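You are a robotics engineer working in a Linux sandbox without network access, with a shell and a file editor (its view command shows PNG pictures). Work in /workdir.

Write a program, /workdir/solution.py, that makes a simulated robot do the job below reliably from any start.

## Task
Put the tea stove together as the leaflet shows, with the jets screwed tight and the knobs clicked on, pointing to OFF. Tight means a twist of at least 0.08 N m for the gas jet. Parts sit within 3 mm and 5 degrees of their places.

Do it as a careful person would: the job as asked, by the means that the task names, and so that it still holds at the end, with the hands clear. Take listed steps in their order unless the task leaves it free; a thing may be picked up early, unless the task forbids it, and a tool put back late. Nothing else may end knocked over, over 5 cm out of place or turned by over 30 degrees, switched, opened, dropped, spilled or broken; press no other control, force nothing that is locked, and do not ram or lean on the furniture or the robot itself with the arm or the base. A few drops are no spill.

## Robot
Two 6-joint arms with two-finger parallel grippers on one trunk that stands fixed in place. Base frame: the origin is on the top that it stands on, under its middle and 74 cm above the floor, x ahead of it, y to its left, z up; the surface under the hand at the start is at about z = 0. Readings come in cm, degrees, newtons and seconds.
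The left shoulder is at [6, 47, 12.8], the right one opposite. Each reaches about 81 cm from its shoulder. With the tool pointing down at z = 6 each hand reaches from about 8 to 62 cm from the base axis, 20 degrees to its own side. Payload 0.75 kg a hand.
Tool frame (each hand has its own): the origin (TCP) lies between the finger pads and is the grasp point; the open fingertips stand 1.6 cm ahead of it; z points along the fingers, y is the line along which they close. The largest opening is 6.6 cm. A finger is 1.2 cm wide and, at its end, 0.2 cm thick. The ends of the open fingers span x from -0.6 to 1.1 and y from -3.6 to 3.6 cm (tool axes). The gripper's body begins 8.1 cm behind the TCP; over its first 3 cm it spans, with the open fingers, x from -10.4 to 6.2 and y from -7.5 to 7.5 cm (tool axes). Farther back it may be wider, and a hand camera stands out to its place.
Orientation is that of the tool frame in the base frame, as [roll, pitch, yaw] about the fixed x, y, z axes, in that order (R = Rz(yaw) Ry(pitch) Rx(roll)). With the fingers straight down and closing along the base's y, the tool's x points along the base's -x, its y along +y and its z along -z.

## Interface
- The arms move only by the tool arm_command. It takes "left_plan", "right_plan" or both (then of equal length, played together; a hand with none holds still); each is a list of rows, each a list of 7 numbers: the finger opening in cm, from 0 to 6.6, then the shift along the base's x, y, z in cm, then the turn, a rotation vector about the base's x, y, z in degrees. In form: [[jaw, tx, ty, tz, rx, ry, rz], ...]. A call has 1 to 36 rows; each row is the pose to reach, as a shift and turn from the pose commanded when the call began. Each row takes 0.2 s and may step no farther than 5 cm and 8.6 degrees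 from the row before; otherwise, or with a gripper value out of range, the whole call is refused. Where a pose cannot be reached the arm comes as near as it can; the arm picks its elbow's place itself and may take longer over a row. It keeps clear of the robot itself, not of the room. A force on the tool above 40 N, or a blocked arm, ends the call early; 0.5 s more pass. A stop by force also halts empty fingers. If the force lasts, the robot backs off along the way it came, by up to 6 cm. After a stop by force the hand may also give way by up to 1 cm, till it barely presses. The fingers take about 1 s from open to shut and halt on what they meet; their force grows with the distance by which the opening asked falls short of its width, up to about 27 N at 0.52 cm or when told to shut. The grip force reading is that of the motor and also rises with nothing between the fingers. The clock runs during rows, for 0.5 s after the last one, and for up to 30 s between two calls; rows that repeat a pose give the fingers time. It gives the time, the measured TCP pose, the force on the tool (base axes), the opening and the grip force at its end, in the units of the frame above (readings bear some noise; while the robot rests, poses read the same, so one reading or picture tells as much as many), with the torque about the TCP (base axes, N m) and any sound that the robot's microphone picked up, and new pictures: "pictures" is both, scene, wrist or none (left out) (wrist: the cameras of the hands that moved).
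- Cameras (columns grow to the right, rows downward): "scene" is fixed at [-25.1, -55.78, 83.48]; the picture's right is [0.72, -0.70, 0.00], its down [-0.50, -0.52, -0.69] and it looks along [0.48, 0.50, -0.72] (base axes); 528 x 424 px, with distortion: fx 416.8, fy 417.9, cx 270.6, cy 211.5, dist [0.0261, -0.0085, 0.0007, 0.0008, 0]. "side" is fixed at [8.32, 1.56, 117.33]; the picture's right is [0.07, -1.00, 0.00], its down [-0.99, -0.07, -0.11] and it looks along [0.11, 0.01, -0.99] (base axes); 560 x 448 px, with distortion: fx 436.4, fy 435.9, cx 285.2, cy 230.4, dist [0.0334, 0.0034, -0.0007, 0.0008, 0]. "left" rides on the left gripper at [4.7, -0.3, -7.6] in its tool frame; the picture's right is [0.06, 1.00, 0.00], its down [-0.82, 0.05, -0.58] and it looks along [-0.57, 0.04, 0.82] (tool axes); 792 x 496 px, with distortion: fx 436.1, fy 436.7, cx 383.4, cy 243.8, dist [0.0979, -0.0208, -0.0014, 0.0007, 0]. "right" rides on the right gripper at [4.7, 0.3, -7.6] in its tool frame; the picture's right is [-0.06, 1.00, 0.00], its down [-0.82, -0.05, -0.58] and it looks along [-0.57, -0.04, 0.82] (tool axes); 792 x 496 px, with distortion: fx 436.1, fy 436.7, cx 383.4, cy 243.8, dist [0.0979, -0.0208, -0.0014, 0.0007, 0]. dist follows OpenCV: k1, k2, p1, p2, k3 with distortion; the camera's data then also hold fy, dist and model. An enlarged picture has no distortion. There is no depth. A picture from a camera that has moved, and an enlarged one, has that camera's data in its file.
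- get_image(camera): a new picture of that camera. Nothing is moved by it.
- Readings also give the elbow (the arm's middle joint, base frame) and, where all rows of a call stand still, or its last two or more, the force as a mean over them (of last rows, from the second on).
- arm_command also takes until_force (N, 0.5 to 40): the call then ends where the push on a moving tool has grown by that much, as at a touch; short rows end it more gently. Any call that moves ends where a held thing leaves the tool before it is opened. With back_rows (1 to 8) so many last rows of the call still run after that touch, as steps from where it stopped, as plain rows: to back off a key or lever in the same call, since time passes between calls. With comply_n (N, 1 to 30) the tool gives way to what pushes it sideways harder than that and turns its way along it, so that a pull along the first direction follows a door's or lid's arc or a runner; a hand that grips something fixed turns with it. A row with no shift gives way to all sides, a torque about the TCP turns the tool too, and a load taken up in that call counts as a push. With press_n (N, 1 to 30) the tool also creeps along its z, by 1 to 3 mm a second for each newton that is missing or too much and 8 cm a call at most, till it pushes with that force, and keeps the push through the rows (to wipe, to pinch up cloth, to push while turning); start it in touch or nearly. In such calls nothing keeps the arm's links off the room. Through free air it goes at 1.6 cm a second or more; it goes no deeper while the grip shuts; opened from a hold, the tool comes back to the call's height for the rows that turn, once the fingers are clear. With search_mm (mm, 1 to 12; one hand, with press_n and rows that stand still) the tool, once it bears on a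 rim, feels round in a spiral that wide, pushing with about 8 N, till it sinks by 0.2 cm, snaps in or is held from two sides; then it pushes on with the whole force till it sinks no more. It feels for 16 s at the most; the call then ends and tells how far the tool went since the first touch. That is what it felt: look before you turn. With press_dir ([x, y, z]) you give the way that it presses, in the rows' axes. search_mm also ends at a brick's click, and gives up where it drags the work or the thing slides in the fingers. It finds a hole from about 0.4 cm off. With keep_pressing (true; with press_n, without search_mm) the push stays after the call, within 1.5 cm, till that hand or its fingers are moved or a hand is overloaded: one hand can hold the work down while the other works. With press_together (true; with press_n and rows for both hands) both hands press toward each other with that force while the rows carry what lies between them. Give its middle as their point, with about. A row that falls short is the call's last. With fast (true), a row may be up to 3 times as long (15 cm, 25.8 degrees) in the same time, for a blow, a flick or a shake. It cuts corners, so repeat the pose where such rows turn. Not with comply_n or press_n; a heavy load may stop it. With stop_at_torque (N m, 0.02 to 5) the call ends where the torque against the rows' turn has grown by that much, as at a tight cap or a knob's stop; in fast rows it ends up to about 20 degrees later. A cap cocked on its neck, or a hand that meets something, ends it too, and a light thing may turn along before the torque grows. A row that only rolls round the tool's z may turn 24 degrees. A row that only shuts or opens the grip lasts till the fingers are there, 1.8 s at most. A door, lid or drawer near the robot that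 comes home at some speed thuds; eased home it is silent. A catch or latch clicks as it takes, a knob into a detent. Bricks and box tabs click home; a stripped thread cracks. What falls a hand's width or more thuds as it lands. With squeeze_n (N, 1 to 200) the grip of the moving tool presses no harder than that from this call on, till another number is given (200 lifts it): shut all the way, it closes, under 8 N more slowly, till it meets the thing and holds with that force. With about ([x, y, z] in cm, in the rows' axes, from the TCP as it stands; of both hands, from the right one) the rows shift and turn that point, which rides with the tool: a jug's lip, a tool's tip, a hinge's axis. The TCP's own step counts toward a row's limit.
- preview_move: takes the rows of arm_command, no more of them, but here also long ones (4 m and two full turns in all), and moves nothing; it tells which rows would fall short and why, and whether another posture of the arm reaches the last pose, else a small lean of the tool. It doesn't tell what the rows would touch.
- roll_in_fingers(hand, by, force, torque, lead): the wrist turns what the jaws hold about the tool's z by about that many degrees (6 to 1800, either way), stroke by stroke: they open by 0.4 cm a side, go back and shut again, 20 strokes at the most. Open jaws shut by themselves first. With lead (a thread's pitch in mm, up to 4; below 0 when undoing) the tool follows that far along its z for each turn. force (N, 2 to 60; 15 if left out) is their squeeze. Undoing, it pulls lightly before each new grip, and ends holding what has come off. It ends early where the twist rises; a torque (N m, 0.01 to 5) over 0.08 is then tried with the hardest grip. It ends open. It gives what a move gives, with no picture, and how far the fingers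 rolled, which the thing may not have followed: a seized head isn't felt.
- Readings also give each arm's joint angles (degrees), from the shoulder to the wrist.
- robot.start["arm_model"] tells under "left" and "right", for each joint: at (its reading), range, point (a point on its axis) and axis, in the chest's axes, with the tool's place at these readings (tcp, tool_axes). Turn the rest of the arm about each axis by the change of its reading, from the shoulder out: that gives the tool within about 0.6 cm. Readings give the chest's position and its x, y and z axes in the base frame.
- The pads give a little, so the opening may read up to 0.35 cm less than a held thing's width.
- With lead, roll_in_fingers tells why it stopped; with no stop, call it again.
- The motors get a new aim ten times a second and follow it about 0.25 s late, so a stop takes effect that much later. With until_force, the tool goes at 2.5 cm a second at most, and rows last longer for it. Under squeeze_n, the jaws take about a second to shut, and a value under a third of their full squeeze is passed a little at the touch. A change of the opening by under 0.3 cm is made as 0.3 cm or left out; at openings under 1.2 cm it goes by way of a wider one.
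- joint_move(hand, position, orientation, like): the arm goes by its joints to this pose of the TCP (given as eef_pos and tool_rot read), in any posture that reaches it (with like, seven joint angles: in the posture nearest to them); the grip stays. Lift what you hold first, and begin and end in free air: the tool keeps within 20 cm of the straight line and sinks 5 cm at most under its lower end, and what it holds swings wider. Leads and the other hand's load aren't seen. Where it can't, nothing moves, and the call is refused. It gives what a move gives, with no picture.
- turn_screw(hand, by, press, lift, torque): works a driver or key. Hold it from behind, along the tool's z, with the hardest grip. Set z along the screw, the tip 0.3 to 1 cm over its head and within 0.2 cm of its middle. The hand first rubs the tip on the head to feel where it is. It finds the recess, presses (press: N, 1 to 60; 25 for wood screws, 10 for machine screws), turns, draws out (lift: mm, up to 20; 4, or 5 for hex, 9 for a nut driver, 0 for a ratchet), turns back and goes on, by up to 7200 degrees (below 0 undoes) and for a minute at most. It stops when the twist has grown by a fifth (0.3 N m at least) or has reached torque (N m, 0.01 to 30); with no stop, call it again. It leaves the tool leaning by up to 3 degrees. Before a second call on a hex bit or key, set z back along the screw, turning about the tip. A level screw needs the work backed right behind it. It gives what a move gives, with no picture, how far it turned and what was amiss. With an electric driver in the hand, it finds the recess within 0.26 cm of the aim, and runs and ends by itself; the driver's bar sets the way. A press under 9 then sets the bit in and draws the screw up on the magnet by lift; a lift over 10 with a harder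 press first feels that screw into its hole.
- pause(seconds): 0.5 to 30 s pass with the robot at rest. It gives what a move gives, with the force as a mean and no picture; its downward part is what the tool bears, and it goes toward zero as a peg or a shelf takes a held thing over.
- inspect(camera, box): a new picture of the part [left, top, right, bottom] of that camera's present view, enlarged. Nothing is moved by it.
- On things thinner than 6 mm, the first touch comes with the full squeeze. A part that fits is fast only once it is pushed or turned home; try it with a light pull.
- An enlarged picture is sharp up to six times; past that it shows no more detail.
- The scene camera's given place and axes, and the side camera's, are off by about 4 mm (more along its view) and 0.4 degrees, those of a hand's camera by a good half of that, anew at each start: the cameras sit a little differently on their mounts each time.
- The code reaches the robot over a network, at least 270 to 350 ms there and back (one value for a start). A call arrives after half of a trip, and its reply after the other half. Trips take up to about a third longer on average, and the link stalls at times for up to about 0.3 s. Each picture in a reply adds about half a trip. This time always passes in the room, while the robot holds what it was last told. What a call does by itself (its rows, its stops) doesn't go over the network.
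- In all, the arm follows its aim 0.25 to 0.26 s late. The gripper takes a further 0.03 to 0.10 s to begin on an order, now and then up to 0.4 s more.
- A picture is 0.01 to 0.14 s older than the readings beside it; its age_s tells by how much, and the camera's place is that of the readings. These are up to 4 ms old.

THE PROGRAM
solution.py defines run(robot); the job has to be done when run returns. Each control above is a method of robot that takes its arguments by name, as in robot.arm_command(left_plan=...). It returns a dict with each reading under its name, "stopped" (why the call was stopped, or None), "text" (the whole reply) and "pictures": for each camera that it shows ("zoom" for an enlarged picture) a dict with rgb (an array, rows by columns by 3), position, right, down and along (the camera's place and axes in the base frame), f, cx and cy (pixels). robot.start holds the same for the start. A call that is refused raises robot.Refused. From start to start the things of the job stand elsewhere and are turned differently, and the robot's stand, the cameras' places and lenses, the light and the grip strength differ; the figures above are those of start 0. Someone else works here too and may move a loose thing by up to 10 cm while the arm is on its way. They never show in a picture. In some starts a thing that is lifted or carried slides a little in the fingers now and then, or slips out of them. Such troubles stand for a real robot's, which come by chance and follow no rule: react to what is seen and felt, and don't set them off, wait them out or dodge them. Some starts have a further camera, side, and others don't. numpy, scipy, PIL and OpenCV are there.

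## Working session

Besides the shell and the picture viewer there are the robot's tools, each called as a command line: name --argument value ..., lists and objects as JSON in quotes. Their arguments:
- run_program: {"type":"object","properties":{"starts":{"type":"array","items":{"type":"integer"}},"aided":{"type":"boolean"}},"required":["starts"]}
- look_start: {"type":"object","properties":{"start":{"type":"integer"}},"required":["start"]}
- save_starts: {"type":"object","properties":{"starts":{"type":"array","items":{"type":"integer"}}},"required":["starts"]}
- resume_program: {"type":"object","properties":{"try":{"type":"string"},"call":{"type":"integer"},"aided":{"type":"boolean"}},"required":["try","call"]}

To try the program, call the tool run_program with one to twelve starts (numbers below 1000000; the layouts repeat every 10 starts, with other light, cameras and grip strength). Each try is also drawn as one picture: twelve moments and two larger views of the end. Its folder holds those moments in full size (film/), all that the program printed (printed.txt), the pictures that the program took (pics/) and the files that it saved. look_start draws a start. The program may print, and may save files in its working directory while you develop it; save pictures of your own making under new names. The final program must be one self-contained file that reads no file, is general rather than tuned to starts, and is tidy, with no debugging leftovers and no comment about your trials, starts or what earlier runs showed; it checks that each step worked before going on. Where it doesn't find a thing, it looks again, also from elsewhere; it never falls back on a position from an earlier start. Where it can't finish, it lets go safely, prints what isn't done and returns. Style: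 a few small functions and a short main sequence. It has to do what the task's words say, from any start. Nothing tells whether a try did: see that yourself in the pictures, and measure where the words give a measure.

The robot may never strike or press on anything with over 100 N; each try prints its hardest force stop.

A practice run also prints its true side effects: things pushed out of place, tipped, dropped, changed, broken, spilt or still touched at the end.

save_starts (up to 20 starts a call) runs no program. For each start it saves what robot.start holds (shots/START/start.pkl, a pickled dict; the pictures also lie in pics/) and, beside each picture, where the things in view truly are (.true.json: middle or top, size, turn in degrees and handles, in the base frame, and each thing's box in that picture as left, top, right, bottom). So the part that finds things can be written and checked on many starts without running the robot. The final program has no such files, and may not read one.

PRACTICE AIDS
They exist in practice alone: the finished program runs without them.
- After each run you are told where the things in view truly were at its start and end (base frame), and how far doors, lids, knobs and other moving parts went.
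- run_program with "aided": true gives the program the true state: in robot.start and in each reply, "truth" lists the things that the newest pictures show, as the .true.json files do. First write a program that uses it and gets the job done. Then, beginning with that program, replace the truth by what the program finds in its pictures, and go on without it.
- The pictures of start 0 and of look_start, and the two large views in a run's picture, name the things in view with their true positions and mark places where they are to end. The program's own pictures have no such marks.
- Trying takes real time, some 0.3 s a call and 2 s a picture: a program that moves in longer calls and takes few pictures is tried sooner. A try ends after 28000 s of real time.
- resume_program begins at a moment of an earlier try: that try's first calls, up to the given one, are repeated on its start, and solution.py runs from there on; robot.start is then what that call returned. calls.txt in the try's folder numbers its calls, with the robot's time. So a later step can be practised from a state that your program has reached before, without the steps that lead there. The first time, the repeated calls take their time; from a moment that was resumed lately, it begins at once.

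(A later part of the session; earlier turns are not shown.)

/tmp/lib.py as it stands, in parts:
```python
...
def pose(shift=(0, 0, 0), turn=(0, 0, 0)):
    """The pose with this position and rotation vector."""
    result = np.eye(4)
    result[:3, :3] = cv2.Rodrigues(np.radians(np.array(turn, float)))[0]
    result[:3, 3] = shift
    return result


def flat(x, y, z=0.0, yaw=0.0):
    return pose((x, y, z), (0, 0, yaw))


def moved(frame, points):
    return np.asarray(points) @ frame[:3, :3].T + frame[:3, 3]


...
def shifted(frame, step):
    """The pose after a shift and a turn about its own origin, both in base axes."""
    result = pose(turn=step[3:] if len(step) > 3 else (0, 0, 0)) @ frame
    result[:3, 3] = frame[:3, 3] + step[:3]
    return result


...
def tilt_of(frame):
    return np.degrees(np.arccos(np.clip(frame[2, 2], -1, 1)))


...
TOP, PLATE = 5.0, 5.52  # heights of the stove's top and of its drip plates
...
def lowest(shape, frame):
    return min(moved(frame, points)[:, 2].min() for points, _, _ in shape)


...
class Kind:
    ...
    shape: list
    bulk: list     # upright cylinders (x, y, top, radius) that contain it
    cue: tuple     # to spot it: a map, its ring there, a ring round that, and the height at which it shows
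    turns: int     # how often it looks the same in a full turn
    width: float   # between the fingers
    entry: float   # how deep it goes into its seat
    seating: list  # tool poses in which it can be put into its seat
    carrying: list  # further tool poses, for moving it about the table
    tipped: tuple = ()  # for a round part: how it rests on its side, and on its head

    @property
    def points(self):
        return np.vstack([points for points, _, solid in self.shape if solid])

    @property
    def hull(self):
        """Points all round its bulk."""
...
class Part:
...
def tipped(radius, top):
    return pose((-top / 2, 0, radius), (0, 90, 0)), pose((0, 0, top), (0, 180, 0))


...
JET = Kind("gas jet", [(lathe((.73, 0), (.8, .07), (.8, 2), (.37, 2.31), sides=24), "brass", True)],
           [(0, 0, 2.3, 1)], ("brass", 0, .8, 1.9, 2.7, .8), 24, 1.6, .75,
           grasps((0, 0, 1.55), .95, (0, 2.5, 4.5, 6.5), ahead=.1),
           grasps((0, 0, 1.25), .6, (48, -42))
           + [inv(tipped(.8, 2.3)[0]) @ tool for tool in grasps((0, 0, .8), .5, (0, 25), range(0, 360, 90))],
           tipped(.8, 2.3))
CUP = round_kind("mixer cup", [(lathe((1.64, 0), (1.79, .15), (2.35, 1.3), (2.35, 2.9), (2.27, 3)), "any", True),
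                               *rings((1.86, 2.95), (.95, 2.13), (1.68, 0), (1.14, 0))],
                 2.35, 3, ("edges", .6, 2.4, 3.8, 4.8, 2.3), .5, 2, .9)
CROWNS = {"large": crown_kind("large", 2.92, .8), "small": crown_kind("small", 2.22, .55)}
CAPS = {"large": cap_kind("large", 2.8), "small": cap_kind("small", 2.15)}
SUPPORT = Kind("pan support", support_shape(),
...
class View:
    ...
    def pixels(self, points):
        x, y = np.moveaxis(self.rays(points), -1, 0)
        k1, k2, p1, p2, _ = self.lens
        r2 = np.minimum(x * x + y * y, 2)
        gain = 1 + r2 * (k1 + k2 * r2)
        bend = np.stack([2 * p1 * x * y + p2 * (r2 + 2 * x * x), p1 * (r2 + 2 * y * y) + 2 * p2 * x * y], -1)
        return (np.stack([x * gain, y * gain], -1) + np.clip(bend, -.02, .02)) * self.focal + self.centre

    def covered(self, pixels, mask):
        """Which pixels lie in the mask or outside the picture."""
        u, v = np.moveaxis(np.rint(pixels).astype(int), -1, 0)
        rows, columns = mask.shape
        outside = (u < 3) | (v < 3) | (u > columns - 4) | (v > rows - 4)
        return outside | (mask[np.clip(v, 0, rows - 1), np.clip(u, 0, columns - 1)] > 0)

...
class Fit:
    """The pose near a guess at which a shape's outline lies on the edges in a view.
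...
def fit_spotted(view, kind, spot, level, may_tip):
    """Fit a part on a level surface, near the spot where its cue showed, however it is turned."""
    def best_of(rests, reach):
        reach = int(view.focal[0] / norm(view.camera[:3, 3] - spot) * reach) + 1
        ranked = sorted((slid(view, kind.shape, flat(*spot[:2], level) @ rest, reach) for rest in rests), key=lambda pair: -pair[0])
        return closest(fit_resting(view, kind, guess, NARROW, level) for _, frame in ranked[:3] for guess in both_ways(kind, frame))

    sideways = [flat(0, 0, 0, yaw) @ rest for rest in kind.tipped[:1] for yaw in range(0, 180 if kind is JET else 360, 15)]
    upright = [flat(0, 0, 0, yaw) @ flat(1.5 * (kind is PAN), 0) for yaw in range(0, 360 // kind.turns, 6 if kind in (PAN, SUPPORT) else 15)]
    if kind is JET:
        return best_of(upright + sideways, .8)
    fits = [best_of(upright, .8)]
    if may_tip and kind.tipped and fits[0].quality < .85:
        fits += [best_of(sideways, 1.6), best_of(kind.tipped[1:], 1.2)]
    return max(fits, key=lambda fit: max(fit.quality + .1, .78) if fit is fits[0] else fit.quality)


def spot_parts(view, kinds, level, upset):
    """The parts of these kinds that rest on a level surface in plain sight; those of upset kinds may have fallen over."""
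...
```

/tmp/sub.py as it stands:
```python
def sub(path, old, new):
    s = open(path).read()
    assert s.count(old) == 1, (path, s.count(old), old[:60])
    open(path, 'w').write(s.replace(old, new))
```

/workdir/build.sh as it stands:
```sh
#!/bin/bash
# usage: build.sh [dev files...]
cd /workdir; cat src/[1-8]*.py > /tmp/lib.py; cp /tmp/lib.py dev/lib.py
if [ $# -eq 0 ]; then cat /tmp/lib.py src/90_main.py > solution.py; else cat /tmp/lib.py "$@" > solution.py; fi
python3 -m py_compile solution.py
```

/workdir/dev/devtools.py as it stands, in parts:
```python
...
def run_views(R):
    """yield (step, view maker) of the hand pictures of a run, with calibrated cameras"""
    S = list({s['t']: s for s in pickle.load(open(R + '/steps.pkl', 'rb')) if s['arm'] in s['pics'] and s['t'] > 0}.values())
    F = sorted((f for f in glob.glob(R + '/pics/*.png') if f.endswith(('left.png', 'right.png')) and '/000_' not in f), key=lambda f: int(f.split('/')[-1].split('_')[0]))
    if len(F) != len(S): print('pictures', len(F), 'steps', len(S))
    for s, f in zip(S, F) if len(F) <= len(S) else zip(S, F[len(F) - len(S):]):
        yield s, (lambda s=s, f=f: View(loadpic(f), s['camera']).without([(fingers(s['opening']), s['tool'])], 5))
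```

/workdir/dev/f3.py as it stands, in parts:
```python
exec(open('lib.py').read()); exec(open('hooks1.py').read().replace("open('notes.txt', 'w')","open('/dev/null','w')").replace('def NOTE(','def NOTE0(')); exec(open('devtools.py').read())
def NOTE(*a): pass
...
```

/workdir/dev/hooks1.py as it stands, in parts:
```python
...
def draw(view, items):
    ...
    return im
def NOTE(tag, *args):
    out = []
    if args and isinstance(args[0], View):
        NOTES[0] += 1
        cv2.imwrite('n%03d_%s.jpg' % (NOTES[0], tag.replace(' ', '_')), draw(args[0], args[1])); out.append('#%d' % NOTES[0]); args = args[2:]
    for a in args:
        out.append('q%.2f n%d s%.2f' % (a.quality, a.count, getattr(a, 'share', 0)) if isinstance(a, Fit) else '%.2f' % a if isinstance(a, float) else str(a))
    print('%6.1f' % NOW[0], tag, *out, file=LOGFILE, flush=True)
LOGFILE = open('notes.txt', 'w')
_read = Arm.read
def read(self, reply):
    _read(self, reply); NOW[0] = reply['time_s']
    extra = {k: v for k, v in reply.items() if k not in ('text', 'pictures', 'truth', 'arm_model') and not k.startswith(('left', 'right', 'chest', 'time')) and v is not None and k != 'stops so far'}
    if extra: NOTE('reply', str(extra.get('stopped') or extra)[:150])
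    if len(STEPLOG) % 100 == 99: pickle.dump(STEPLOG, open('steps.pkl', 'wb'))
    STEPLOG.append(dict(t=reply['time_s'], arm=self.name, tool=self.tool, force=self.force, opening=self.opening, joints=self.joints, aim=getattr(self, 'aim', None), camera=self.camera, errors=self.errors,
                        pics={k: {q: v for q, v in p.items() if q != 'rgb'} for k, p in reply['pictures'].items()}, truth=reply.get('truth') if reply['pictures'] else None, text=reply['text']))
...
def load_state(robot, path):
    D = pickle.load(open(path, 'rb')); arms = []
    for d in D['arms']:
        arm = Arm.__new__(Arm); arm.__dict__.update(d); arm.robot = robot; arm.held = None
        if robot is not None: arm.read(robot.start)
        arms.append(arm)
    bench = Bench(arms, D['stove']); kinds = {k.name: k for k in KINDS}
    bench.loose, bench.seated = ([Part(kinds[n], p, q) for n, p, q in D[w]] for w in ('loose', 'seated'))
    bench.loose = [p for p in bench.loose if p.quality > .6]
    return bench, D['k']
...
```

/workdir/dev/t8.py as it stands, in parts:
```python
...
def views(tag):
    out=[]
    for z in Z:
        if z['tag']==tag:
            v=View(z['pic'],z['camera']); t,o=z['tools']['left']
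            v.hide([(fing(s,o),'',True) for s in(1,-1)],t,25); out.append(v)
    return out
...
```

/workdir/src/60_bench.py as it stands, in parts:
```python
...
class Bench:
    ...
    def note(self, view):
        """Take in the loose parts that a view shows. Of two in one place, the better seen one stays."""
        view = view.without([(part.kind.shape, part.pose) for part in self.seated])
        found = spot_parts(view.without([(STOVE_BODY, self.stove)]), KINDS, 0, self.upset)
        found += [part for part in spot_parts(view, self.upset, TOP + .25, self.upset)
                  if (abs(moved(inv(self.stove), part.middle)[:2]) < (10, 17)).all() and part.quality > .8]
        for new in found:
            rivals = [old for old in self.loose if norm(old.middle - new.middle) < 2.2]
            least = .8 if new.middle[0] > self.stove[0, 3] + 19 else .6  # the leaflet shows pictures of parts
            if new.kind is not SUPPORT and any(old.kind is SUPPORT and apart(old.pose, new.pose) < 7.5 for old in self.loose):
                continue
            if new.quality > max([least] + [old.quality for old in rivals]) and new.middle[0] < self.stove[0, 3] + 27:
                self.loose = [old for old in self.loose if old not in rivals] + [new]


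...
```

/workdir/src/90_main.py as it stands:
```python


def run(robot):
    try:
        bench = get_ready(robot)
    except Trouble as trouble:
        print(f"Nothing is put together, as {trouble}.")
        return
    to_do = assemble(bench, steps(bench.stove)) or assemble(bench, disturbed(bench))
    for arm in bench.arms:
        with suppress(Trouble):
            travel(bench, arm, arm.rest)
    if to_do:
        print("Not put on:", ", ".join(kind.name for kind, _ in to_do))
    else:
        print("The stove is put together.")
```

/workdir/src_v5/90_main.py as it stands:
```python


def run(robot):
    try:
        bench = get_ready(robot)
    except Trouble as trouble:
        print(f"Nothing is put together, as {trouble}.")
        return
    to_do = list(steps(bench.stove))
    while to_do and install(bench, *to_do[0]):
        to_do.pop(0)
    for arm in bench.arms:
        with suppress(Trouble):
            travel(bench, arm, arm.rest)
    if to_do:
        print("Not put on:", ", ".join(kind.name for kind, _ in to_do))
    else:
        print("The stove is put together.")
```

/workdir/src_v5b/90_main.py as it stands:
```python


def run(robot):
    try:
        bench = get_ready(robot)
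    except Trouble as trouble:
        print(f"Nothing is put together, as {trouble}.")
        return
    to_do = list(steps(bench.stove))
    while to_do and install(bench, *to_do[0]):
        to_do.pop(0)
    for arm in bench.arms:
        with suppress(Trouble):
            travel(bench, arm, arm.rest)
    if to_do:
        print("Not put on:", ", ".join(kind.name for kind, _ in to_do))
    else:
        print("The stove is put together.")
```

```bash
cd /workdir && python3 - <<'E'
exec(open('/tmp/sub.py').read())
sub('src/60_bench.py',''' < (10, 17)).all() and part.quality > .8]''',''' < (10, 17)).all()]''')
sub('dev/hooks1.py',"arm.robot = robot; arm.held = None\n","arm.robot = robot; arm.held = None\n        arm.shoulder = moved(pose(arm.errors[12:15], arm.errors[15:]), arm.points[1])\n")
E
printf 'LAST = 4\n' > dev/l4.py; ./build.sh dev/hooks1.py dev/l4.py; for r in 47 42 46 40; do echo $r $(./states.sh 040_start$r); done; cat nn.sh
```

```text
47 state 0 t=327.1 call 145 state 1 t=1114.2 call 634
42 state 0 t=311.6 call 143 state 1 t=727.2 call 389 state 2 t=960.4 call 534 state 3 t=1274.8 call 735
46 state 0 t=323.0 call 144 state 1 t=633.4 call 324
40 state 0 t=315.7 call 146 state 1 t=583.3 call 307 state 2 t=878.0 call 480 state 3 t=950.9 call 527 state 4 t=1019.6 call 575 state 5 t=1163.8 call 665 state 6 t=1237.9 call 709 state 7 t=1322.9 call 762 state 8 t=1384.8 call 802 state 9 t=1457.3 call 852 state 10 t=1528.4 call 901 state 11 t=1669.4 call 987 state 12 t=1808.1 call 1065 state 13 t=2080.0 call 1254
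#!/bin/bash
# nn.sh run from-state to-state [max lines]
sed -n "/STATE $2\$/,/STATE $3\$/p" runs/$1/notes.txt | grep -v -E " (seen|stove) " | cut -c1-${5:-190} | head -${4:-40}
```

resume_program --try "040_start47" --call 634

```text
start 47: the program ran to its end; ended at 2421 s after 671 calls; force stops 0; side effects: none; picture: runs/043_start47/film.png
truly, at the start (base frame, cm): pan support middle [47.6, 25.6, 3.3], turned -11.0 degrees; mixer cup middle [26.2, 26.4, 1.5], turned -167.0 degrees; large flame crown middle [21.1, -57.0, 1.0], turned 108.0 degrees; large burner cap middle [32.3, 44.9, 0.9], turned 23.0 degrees; pan support middle [50.8, -39.6, 3.3], turned 56.0 degrees; mixer cup middle [13.7, -29.7, 1.5], turned 126.0 degrees; small flame crown middle [23.3, 34.8, 1.0], turned 72.0 degrees; small burner cap middle [34.3, -40.3, 0.9], turned 27.0 degrees; spill pan middle [20.4, -8.0, 1.3], turned -77.0 degrees; gas jet middle [25.6, 13.2, 0.8], turned -162.0 degrees; gas knob middle [22.8, 6.9, 1.3], turned -43.0 degrees; gas jet middle [16.2, 1.8, 0.8], turned 134.0 degrees; gas knob middle [23.1, -30.8, 1.3], turned 93.0 degrees
truly, at the end (base frame, cm): pan support middle [47.6, 25.6, 3.3], turned -11.0 degrees; mixer cup middle [41.9, 3.4, 7.0], turned -158.0 degrees; large flame crown middle [21.1, -57.0, 1.0], turned 108.0 degrees; large burner cap middle [32.3, 44.9, 0.9], turned 23.0 degrees; pan support middle [50.8, -39.6, 3.3], turned 56.0 degrees; mixer cup middle [41.9, -13.5, 7.0], turned 76.0 degrees; small flame crown middle [23.3, 34.8, 1.0], turned 72.0 degrees; small burner cap middle [34.3, -40.3, 0.9], turned 27.0 degrees; spill pan middle [20.4, -8.0, 1.3], turned -77.0 degrees; gas jet middle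 [41.9, -13.5, 6.7], turned 152.0 degrees; gas knob middle [22.8, 6.9, 1.3], turned -43.0 degrees; gas jet middle [41.9, 3.5, 6.7], turned 127.0 degrees; gas knob middle [23.1, -30.8, 1.3], turned 93.0 degrees
state (2, 1.7000000000000455, '/workdir/runs/040_start47/state_1114.2.pkl')
Trying again, as the right arm stopped: stopped in row 5 (right hand): the held thing left the tool; the commanded pose is now the measured one.
Trying again, as the fingers met something on the way to the gas jet.
Trying again, as the fingers met something on the way to the gas jet.
ALL DONE []
real 1047s, cpu 144s, sim 2421s, calls 673
```

```bash
cd /workdir; R=$(ls runs | tail -1); echo $R; grep -v " twist\| stove \| reply" runs/$R/notes.txt | cut -c1-170 | head -70
```

```text
043_start47
1112.5 STATE 1
1127.0 seen #1 1.3s 
1134.6 seen #2 1.5s 
1141.9 seen #3 1.5s 
1151.1 seen #4 1.6s 
1159.4 seen #5 1.6s 
1169.0 seen #6 1.7s 
1177.2 seen #7 1.6s mixer cup 25.4,26.9,1.4 t0 q1.00
1185.0 seen #8 1.4s 
1193.0 seen #9 1.6s gas knob 22.1,7.1,1.2 t0 q0.94
1201.0 seen #10 1.8s 
1209.5 seen #11 2.2s gas jet 40.2,-13.7,6.1 t90 q0.73
1226.5 seen #12 2.0s 
1234.8 seen #13 0.9s 
1241.8 seen #14 1.4s 
1249.9 seen #15 1.6s 
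1259.7 seen #16 1.8s gas jet 41.1,-6.1,6.0 t90 q0.72
1269.8 seen #17 1.4s pan support 50.1,-39.1,3.3 t1 q0.96
1278.9 seen #18 1.1s 
1286.8 seen #19 1.4s 
1294.6 seen #20 1.7s 
1302.6 seen #21 1.3s 
1310.5 seen #22 1.3s pan support 47.0,26.1,3.3 t0 q0.86; gas knob 22.2,7.5,1.2 t0 q0.97
1318.9 seen #23 1.6s gas jet 41.0,-6.1,6.0 t90 q0.75
1318.9 again #24 q0.39 n23 s1.00 [   0.83   -2.5    -0.01 -176.4    35.82   -0.  ]
1326.8 seen #25 1.4s small burner cap 63.3,-13.6,0.9 t0 q0.89; gas knob 22.1,7.5,1.2 t0 q0.97
1326.8 again #26 q0.36 n14 s1.00 [ 1.01  1.58 -0.   -0.    0.   -0.42]
1334.7 seen #27 1.8s 
1334.7 again #28 q0.58 n24 s1.00 [ 0.02  0.18 -0.05  0.   -0.    3.3 ]
1342.7 seen #29 1.3s gas jet 41.0,-6.0,6.0 t90 q0.71
1349.9 seen #30 1.7s 
1349.9 again #31 q0.70 n20 s1.00 [-0.04  0.07 -0.04 -0.01 -0.01  5.24]
1369.1 seen #32 1.5s 
1378.0 seen #33 0.9s 
1385.4 seen #34 0.9s 
1392.5 seen #35 1.3s 
1401.0 seen #36 1.7s 
1409.7 seen #37 1.6s pan support 46.7,26.1,3.3 t0 q0.89
1418.6 seen #38 1.2s gas knob 22.0,7.2,1.3 t0 q1.00
1435.3 seen #39 1.6s 
1444.5 seen #40 1.9s 
1460.7 seen #41 2.0s 
1470.4 seen #42 1.8s 
1489.6 seen #43 2.1s 
1498.4 seen #44 1.4s 
1507.3 seen #45 1.3s 
1514.9 seen #46 1.6s pan support 50.2,-39.2,3.3 t0 q0.98
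1530.1 seen #47 2.0s gas jet 41.3,-6.1,6.0 t90 q0.73
1542.8 seen #48 1.7s 
1551.1 seen #49 1.3s gas knob 22.4,-30.3,1.3 t0 q1.00
1564.1 seen #50 2.0s large flame crown 20.5,-56.6,0.9 t0 q0.95
1574.1 seen #51 1.9s 
1587.8 seen #52 1.5s 
1597.1 seen #53 2.0s 
1608.2 seen #54 1.7s gas jet 41.0,-6.1,6.0 t90 q0.67
1608.2 plan gas jet right [41.04 -6.1   6.  ] [ 48.12  54.21   7.34  12.35   0.01 -10.    -0.  ] [ 28.19 -43.19   0.8 ]
1616.6 pick #55 q0.58 n44 s1.00 [  2.    -0.92  -0.23  80.81 160.83   0.  ]
1616.6 plan gas jet right [40.98 -5.99  5.77] [ 48.25  54.26   7.1   17.93   0.02 -10.    -0.  ] [ 14.15 -16.     0.8 ]
1625.2 pick #56 q0.56 n43 s1.00 [ 0.    0.   -0.02  0.    0.   -0.63]
1634.3   adv [-0.03  0.01 -0.04 -0.06  0.02 -0.02] 1.92:4 1.42:4 1.10:5 0.67:4 0.36:2 0.06:4 0.04:5
1636.2 gripped 2.25 [-0.62  0.27 -0.02 -0.35  0.59  0.44]
1638.8 RETRY the right arm stopped: stopped in row 5 (right hand): the held thing left the tool; the commanded pose is now the measured one
1656.2 seen #57 0.8s 
1656.2 again #58 q0.45 n18 s1.00 [-0.51  0.91 -0.    0.01  0.    2.41]
1669.4 seen #59 1.6s 
1669.4 again #60 q0.50 n12 s1.00 [ 2.46  1.15 -0.   -0.01 -0.01  0.22]
1683.9 seen #61 1.5s 
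1691.9 seen #62 1.6s 
1699.5 seen #63 1.7s 
1708.9 seen #64 1.6s 
```

```bash
cd /workdir; grep -v " twist\| stove \| reply\|seen #[0-9]* [0-9.]*s $" runs/043_start47/notes.txt | cut -c1-170 | sed -n 38,100p; cat > /tmp/c.py <<'E'
import cv2,numpy as np,glob
ims=[]
for f in ['n011','n023','n031','n055','n056','n057']:
    f=glob.glob('runs/043_start47/'+f+'*')[0]; im=cv2.imread(f); c=cv2.resize(im,None,fx=.75,fy=.75,interpolation=cv2.INTER_AREA); cv2.putText(c,f[17:-4],(2,20),0,.5,(0,255,255)); ims.append(c)
cv2.imwrite('/tmp/m.png',np.vstack([np.hstack(ims[:3]),np.hstack(ims[3:])]))
E
python3 /tmp/c.py
```

```text
1924.4 seen #85 1.7s gas jet 41.3,-6.0,6.0 t90 q0.67
1924.4 plan gas jet right [41.26 -6.01  5.99] [ 49.22  54.09   6.77 102.61  -0.    42.01  -0.  ] [ 13. -16.   0.]
1939.1 pick #86 q0.67 n39 s1.00 [ 0.08  0.15 -0.28 -0.01 -0.03  3.17]
1954.5   adv [-0.02 -0.02 -0.44  0.76  0.93 -0.69] 1.75:3 1.51:4 0.88:4 0.65:3 0.51:4 0.45:8 0.45:8 0.45:9 0.44:12 0.44:7
1954.5 RETRY the fingers met something on the way to the gas jet
1973.0 seen #87 1.5s gas jet 41.3,-6.0,5.9 t90 q0.88
1973.0 plan gas jet right [41.26 -5.95  5.95] [  47.82   53.7     7.07 -164.34    0.01   20.      0.  ] [ 28.19 -43.19   0.8 ]
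1991.9 pick #88 q0.68 n40 s1.00 [ 0.03  0.14 -0.18 -0.02 -0.03  1.9 ]
2001.8   adv [ 0.03  0.02  0.1  -0.16 -0.31  0.05] 1.84:4 1.51:4 1.07:5 0.76:4 0.49:5 0.14:1 0.35:0 -0.10:0
2003.7 gripped 2.23 [-0.16  0.21  0.1  -0.32  0.08  0.24]
2023.0 held #89 q0.96 n27 s0.52 [-0.19  0.07  0.3  -0.08 -0.07 -0.65]
2037.3   adv [-0.15 -0.03  0.35  0.04 -0.07 -0.47] 0.99:5 0.75:3 0.54:4 0.37:3 0.22:2 0.13:4 0.00:4 -0.15:4 -0.27:4 -0.35:9 -0.35:4
2037.3 set down -0.35
2041.6 plan gas jet right [ 29.16 -43.98   0.45] [  3.61  25.18   1.23 -48.14   0.07  42.02   0.03] [ 29. -44.   0.]
2053.1 pick #90 q0.95 n41 s1.00 [-0.25  0.1   0.14 -0.   -0.02 -0.4 ]
2070.7   adv [ 0.01 -0.   -0.08 -0.13 -0.37 -0.49] 1.82:4 1.33:4 0.92:4 0.62:4 0.39:4 0.20:4 0.11:4 0.09:8 0.08:8 0.08:12 0.08:11 0.08:15 0.08:5
2072.6 gripped 1.50 [-0.01 -0.   -0.09 -0.18 -0.32 -0.42]
2092.2 held #91 q0.82 n28 s0.52 [ 0.06 -0.02 -0.13  0.24  0.1  -1.41]
2106.7   adv [-0.04  0.02  0.01 -0.57 -0.26  0.45] 1.10:3 0.74:3 0.68:2 0.57:2 0.41:2 0.22:3 0.15:3 -0.00:5 -0.01:7 -0.01:5
2106.7 set down -0.01
2110.9 plan gas jet right [ 29.04 -44.     1.15] [ 5.68 24.38  2.27  8.87 -0.61  0.11 -0.  ] seat
2124.3 pick #92 q1.00 n35 s1.00 [ 0.1  -0.11 -0.19 -0.08 -0.07 -7.17]
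2135.7   adv [-0.   -0.02  0.07  0.06  0.04 -0.22] 1.85:4 1.47:4 1.07:4 0.75:5 0.52:5 0.28:5 0.13:4 -0.07:4
2137.4 gripped 1.50 [ 0.02  0.    0.14  0.04  0.14 -0.23]
2149.1 held #93 q1.00 n19 s0.40 [ 0.04  0.   -0.12  0.07  0.29 -0.06]
2153.0 held #95 q0.89 n19 s0.39 [ 0.01  0.   -0.02  0.07  0.17  0.01]
2165.2   adv [ 0.04  0.   -0.24 -0.33 -0.24 -0.05] 1.41:2 1.21:4 1.02:4 0.82:4 0.56:3 0.24:5 0.23:10 0.24:0
2171.3 stroke 128.33 False [0.01 0.08 0.34] 1.45
2183.8   shut [-0.11 -0.01 -0.37] 1.45
2195.2 stroke 309.25 False [-0.05 -0.1  -0.27] 1.45
2209.6   shut [0.1  0.04 0.14] 1.48
2219.9 stroke 309.63 False [0.02 0.09 0.25] 1.45
2230.4   shut [0.06 0.02 0.21] 1.48
2240.3 stroke 309.79 False [-0.    0.08  0.3 ] 1.48
2254.0   shut [0.03 0.01 0.11] 1.50
2260.8 stroke 42.34 True [ 0.06 -0.07  0.14] 1.48
2265.1 STATE 2
2283.3 seen #97 1.2s mixer cup 25.4,26.9,1.5 t0 q0.90
2283.3 plan mixer cup left [25.38 26.88  1.54] [-44.11  29.73   2.92  -7.11   0.01 -12.05  -0.  ] seat
2291.6 pick #98 q0.95 n200 s0.95 [ 0.02  0.01  0.07  0.05  0.04 -1.62]
2301.7   adv [ 0.    0.06 -0.    0.29 -0.53 -0.61] 1.75:4 1.49:4 1.02:4 0.72:5 0.55:6 0.34:5 0.23:4 0.00:5
2303.6 gripped 4.55 [ 0.07  0.14  0.05  0.55 -0.69 -0.87]
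2315.0 held #99 q0.89 n200 s0.81 [ 0.05 -0.11  0.01  0.2   0.15  0.35]
2317.8 held #101 q0.93 n200 s0.81 [-0.    0.    0.    0.11 -0.01  0.78]
2325.7   adv [-0.01  0.    0.02 -0.16 -0.   -0.35] 0.85:2 0.74:4 0.48:4 0.22:1 0.17:4 -0.02:6
2325.7 lowered [-0.01  0.   -0.08 -0.16 -0.   -0.35]
2335.5 check #104 q0.99 n124 s1.00 [ 0.01 -0.08  0.02 -0.33 -0.16  1.11]
2335.5 STATE 3
2353.3 seen #105 0.9s mixer cup 13.0,-29.2,1.3 t0 q0.95
2353.3 plan mixer cup right [ 13.01 -29.22   1.29] [65.16 19.26  2.56 31.72 -0.02  0.09 -0.  ] seat
2362.1 pick #106 q0.76 n206 s1.00 [ 0.    0.05  0.27  0.08 -0.06 -3.45]
2375.6   adv [-0.03 -0.03  0.05 -0.04  0.38 -0.27] 1.95:6 1.59:4 1.11:3 0.76:4 0.49:3 0.37:5 0.19:5 0.06:5 -0.05:5
2377.4 gripped 4.50 [ 0.02 -0.02  0.08  0.05  0.38 -0.17]
2389.6 held #107 q0.95 n199 s0.78 [ 0.02  0.03 -0.03  0.11 -0.02 -0.26]
2393.5 held #109 q0.91 n199 s0.78 [-0.   -0.   -0.    0.03 -0.04 -1.02]
2400.2   adv [ 0.01 -0.01  0.06  0.11 -0.04  0.3 ] 0.78:4 0.32:2 0.30:1 0.12:2 -0.06:8
2400.2 lowered [ 0.01 -0.01 -0.04  0.11 -0.04  0.3 ]
2410.2 check #112 q0.94 n129 s1.00 [  0.03   0.     0.03   0.27  -0.38 -60.92]
2410.2 STATE 4
```

View /tmp/m.png

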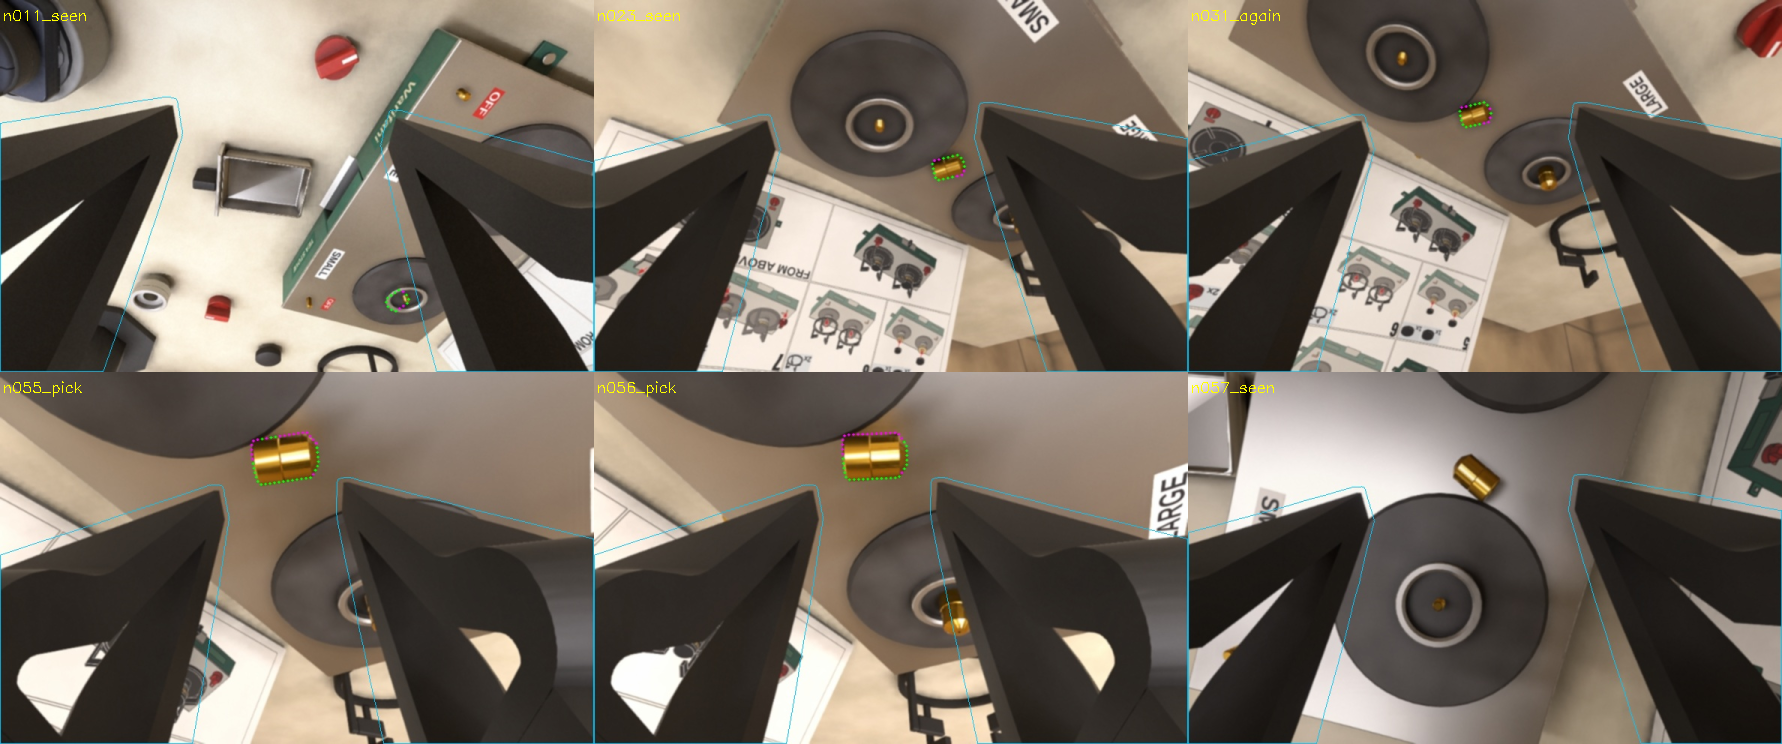

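```bash
cd /workdir/dev && cat > f4.py <<'E'
exec(open('lib.py').read()); exec(open('hooks1.py').read().replace("open('notes.txt', 'w')","open('/dev/null','w')").replace('def NOTE(','def NOTE0(')); exec(open('devtools.py').read())
def NOTE(*a): pass
R='../runs/043_start47'; views={round(s['t'],1):(s,mk) for s,mk in run_views(R)}
_fs=fit_spotted
def fit_spotted(view,kind,spot,level,may):
    f=_fs(view,kind,spot,level,may); print('   spot',spot,'q%.2f s%.2f'%(f.quality,f.share),Part(kind,f.pose).middle,'t%.0f'%tilt_of(f.pose)); ims.append((JET.shape,f.pose)); return f
out=[]
for t in (1326.8,1349.9,1656.2,1669.4):
    s,mk=views[t]; v=mk(); print(t); ims=[]; spot_parts(v,[JET],TOP+.25,[JET])
    px=v.pixels(np.array([41.1,-6.05,5.8])); im=draw(v,ims,3); out.append(cv2.getRectSubPix(im,(400,400),(float(3*px[0]),float(3*px[1]))))
cv2.imwrite('/tmp/m.png',np.hstack(out))
E
python3 f4.py
```

```text
1326.8
   spot [41.27  4.09  6.05] q0.91 s1.00 [41.36  4.19  6.39] t0
   spot [41.27 -6.23  6.05] q0.54 s1.00 [40.94 -6.17  6.04] t90
   spot [48.56 -6.23  6.05] q0.26 s1.00 [49.23 -5.53  6.05] t90
1349.9
   spot [40.55 -5.99  6.05] q0.65 s1.00 [40.88 -6.05  6.01] t90
   spot [41.36  4.2   6.05] q1.00 s1.00 [41.56  4.66  6.06] t90
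   spot [42.38  6.24  6.05] q0.67 s1.00 [41.83  5.14  6.04] t90
   spot [ 40.95 -12.72   6.05] q0.41 s1.00 [ 40.42 -12.36   6.07] t90
1656.2
   spot [41.6  -5.94  6.05] q0.48 s1.00 [41.26 -5.89  5.98] t90
1669.4
   spot [41.62 -6.13  6.05] q0.62 s1.00 [41.23 -6.04  6.04] t90
   spot [41.22  4.    6.05] q0.85 s1.00 [41.3   4.1   6.38] t0
   spot [48.52 -5.73  6.05] q0.21 s1.00 [49.15 -4.9   6.05] t90
```

View /tmp/m.png

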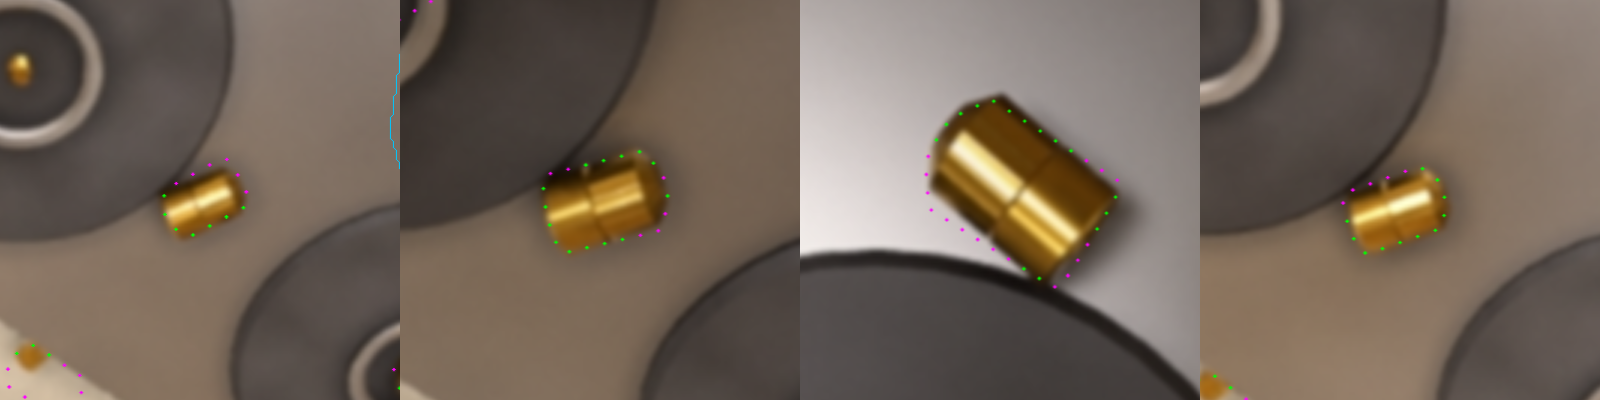

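```bash
cd /workdir && cat > dev/off.py <<'E'
LAST = 10
_home = bring_home
def bring_home(arm, goal, way):
    a = np.random.default_rng(int(NOW[0])).uniform(0, 6.28)
    return _home(arm, shifted(goal, .25 * np.r_[np.cos(a), np.sin(a), 0]), way)
E
./build.sh dev/hooks1.py dev/off.py
```

```text
(no output)
```

resume_program --try "040_start42" --call 534

```text
start 42: the program ran to its end; ended at 1833 s after 396 calls; force stops 0; side effects: none; picture: runs/044_start42/film.png
truly, at the start (base frame, cm): pan support middle [45.1, 21.3, 3.3], turned 126.0 degrees; mixer cup middle [21.1, 17.9, 1.5], turned -56.0 degrees; large flame crown middle [31.5, -50.8, 1.0], turned -22.0 degrees; large burner cap middle [43.3, 41.5, 0.9], turned -96.0 degrees; pan support middle [49.0, -37.7, 3.3], turned -50.0 degrees; mixer cup middle [42.0, -55.6, 1.5], turned 39.0 degrees; small flame crown middle [33.4, 38.4, 1.0], turned -17.0 degrees; small burner cap middle [32.1, -29.3, 0.9], turned 55.0 degrees; spill pan middle [18.5, -25.2, 1.3], turned 41.0 degrees; gas jet middle [25.1, 7.0, 0.8], turned 107.0 degrees; gas knob middle [26.8, -6.0, 1.3], turned -132.0 degrees; gas jet middle [16.2, -3.9, 0.8], turned 16.0 degrees; gas knob middle [24.1, -13.9, 1.3], turned 66.0 degrees
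truly, at the end (base frame, cm): pan support middle [45.1, 21.3, 3.3], turned 126.0 degrees; mixer cup middle [16.3, 20.0, 2.2], turned -44.0 degrees; large flame crown middle [31.5, -50.8, 1.0], turned -22.0 degrees; large burner cap middle [43.3, 41.5, 0.9], turned -96.0 degrees; pan support middle [49.0, -37.7, 3.3], turned -50.0 degrees; mixer cup middle [41.9, 3.5, 7.0], turned 117.0 degrees; small flame crown middle [33.4, 38.4, 1.0], turned -17.0 degrees; small burner cap middle [32.1, -29.3, 0.9], turned 55.0 degrees; spill pan middle [18.5, -25.2, 1.3], turned 41.0 degrees; gas jet middle [41.9, 3.5, 6.7], turned -102.0 degrees; gas knob middle [26.8, -6.0, 1.3], turned -132.0 degrees; gas jet middle [41.9, -13.5, 6.7], turned 39.0 degrees; gas knob middle [24.1, -13.9, 1.3], turned 66.0 degrees
state (0, 0.0, '/workdir/runs/040_start42/state_960.4.pkl')
No mixer cup was found.
TROUBLE 3 mixer cup
real 741s, cpu 159s, sim 1833s, calls 398
```

```bash
cd /workdir; R=$(ls runs | tail -1); echo $R; grep " plan \|search\|check\|RETRY\|lowered\|STATE\|TROUBLE" runs/$R/notes.txt | cut -c1-230 | head -70
```

```text
044_start42
 960.4 STATE 2
1000.5 plan mixer cup right [ 41.49 -55.32   1.42] [-13.52  37.6    2.86   3.7    0.01 -24.04  -0.  ] seat
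1066.9 search ['the right tool went since the first touch: [0.05, 0.01, -0.58]'] [ 4.2  4.4 11.3]
1069.9 lowered [ 0.   -0.02  0.06  0.17 -0.23 -0.02]
1080.7 check #12 q0.84 n130 s1.00 [-0.08 -0.09  0.09 -0.31 -0.05 -0.96]
1080.7 STATE 3
1819.2 TROUBLE 3 mixer cup
```

```bash
cd /workdir && cat > /tmp/e3.py <<'E'
exec(open('/tmp/sub.py').read())
P='src/20_shapes.py'
sub(P,"    tipped: tuple = ()  # for a round part: how it rests on its side, and on its head","    tipped: tuple = ()  # for a round part: how it rests on its side, on its head, and maybe aslant")
sub(P,'''                 2.35, 3, ("edges", .6, 2.4, 3.8, 4.8, 2.3), .5, 2, .9)
''','''                 2.35, 3, ("edges", .6, 2.4, 3.8, 4.8, 2.3), .5, 2, .9)
CUP.tipped += (pose((-1.35, 0, 1.54), (0, 64, 0)),)
''')
P='src/30_vision.py'
sub(P,"for rest in kind.tipped[:1] for yaw in range(0, 180 if kind is JET else 360, 15)]","for rest in kind.tipped[::2] for yaw in range(0, 180 if kind is JET else 360, 15)]")
sub(P,"best_of(kind.tipped[1:], 1.2)","best_of(kind.tipped[1:2], 1.2)")
E
python3 /tmp/e3.py && ./build.sh dev/hooks1.py dev/off.py && cd dev && cat > f4.py <<'E'
exec(open('lib.py').read()); exec(open('hooks1.py').read().replace("open('notes.txt', 'w')","open('/dev/null','w')").replace('def NOTE(','def NOTE0(')); exec(open('devtools.py').read())
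def NOTE(*a): pass
print(lowest(CUP.shape,CUP.tipped[2]),Part(CUP,CUP.tipped[2]).middle)
R='../runs/044_start42'; C=np.array([15.9,20.2,2.2])
_fs=fit_spotted
def fit_spotted(view,kind,spot,level,may):
    if norm(spot-C)>4: return Fit(view,kind.shape,flat(0,0),np.ones(6),())
    f=_fs(view,kind,spot,level,may); print('   spot',spot,'q%.2f s%.2f'%(f.quality,f.share),Part(kind,f.pose).middle,'t%.0f'%tilt_of(f.pose)); ims.append((kind.shape,f.pose)); return f
out=[]
for s,mk in run_views(R):
    v=mk(); px=v.pixels(C)
    if v.covered(px,v.hidden) or moved(inv(v.camera),C)[2]<1 or len(out)>=10: continue
    print(s['t']); ims=[]; spot_parts(v,[CUP],0,[CUP])
    im=draw(v,ims,2); out.append(cv2.getRectSubPix(im,(320,320),(float(2*px[0]),float(2*px[1]))))
while len(out)%5: out.append(0*out[0])
cv2.imwrite('/tmp/m.png',np.vstack([np.hstack(out[i:i+5]) for i in range(0,len(out),5)]))
E
python3 f4.py
```

```text
-0.0030856708571473934 [-0.   0.   2.2]
979.3
   spot [16.6  20.44  2.3 ] q0.37 s0.94 [16.72 20.3   1.5 ] t0
986.2
   spot [16.4  20.88  2.3 ] q0.53 s1.00 [16.51 20.49  1.54] t0
1162.4
   spot [15.89 20.86  2.3 ] q0.47 s1.00 [16.11 21.24  1.52] t0
1170.2
   spot [15.96 20.13  2.3 ] q0.39 s1.00 [16.47 20.65  1.49] t0
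1281.6
   spot [16.21 22.27  2.3 ] q0.93 s1.00 [16.26 20.38  2.14] t64
   spot [16.02 18.23  2.3 ] q0.93 s1.00 [16.26 20.38  2.14] t64
1392.6
   spot [16.44 20.58  2.3 ] q0.90 s1.00 [16.24 20.39  2.13] t64
1434.4
   spot [16.42 20.48  2.3 ] q0.44 s1.00 [16.21 20.85  1.49] t0
1577.2
1615.2
   spot [16.75 20.31  2.3 ] q0.41 s1.00 [16.68 20.3   1.49] t0
1622.5
   spot [16.4 20.5  2.3] q0.50 s1.00 [16.65 20.79  1.51] t0
```

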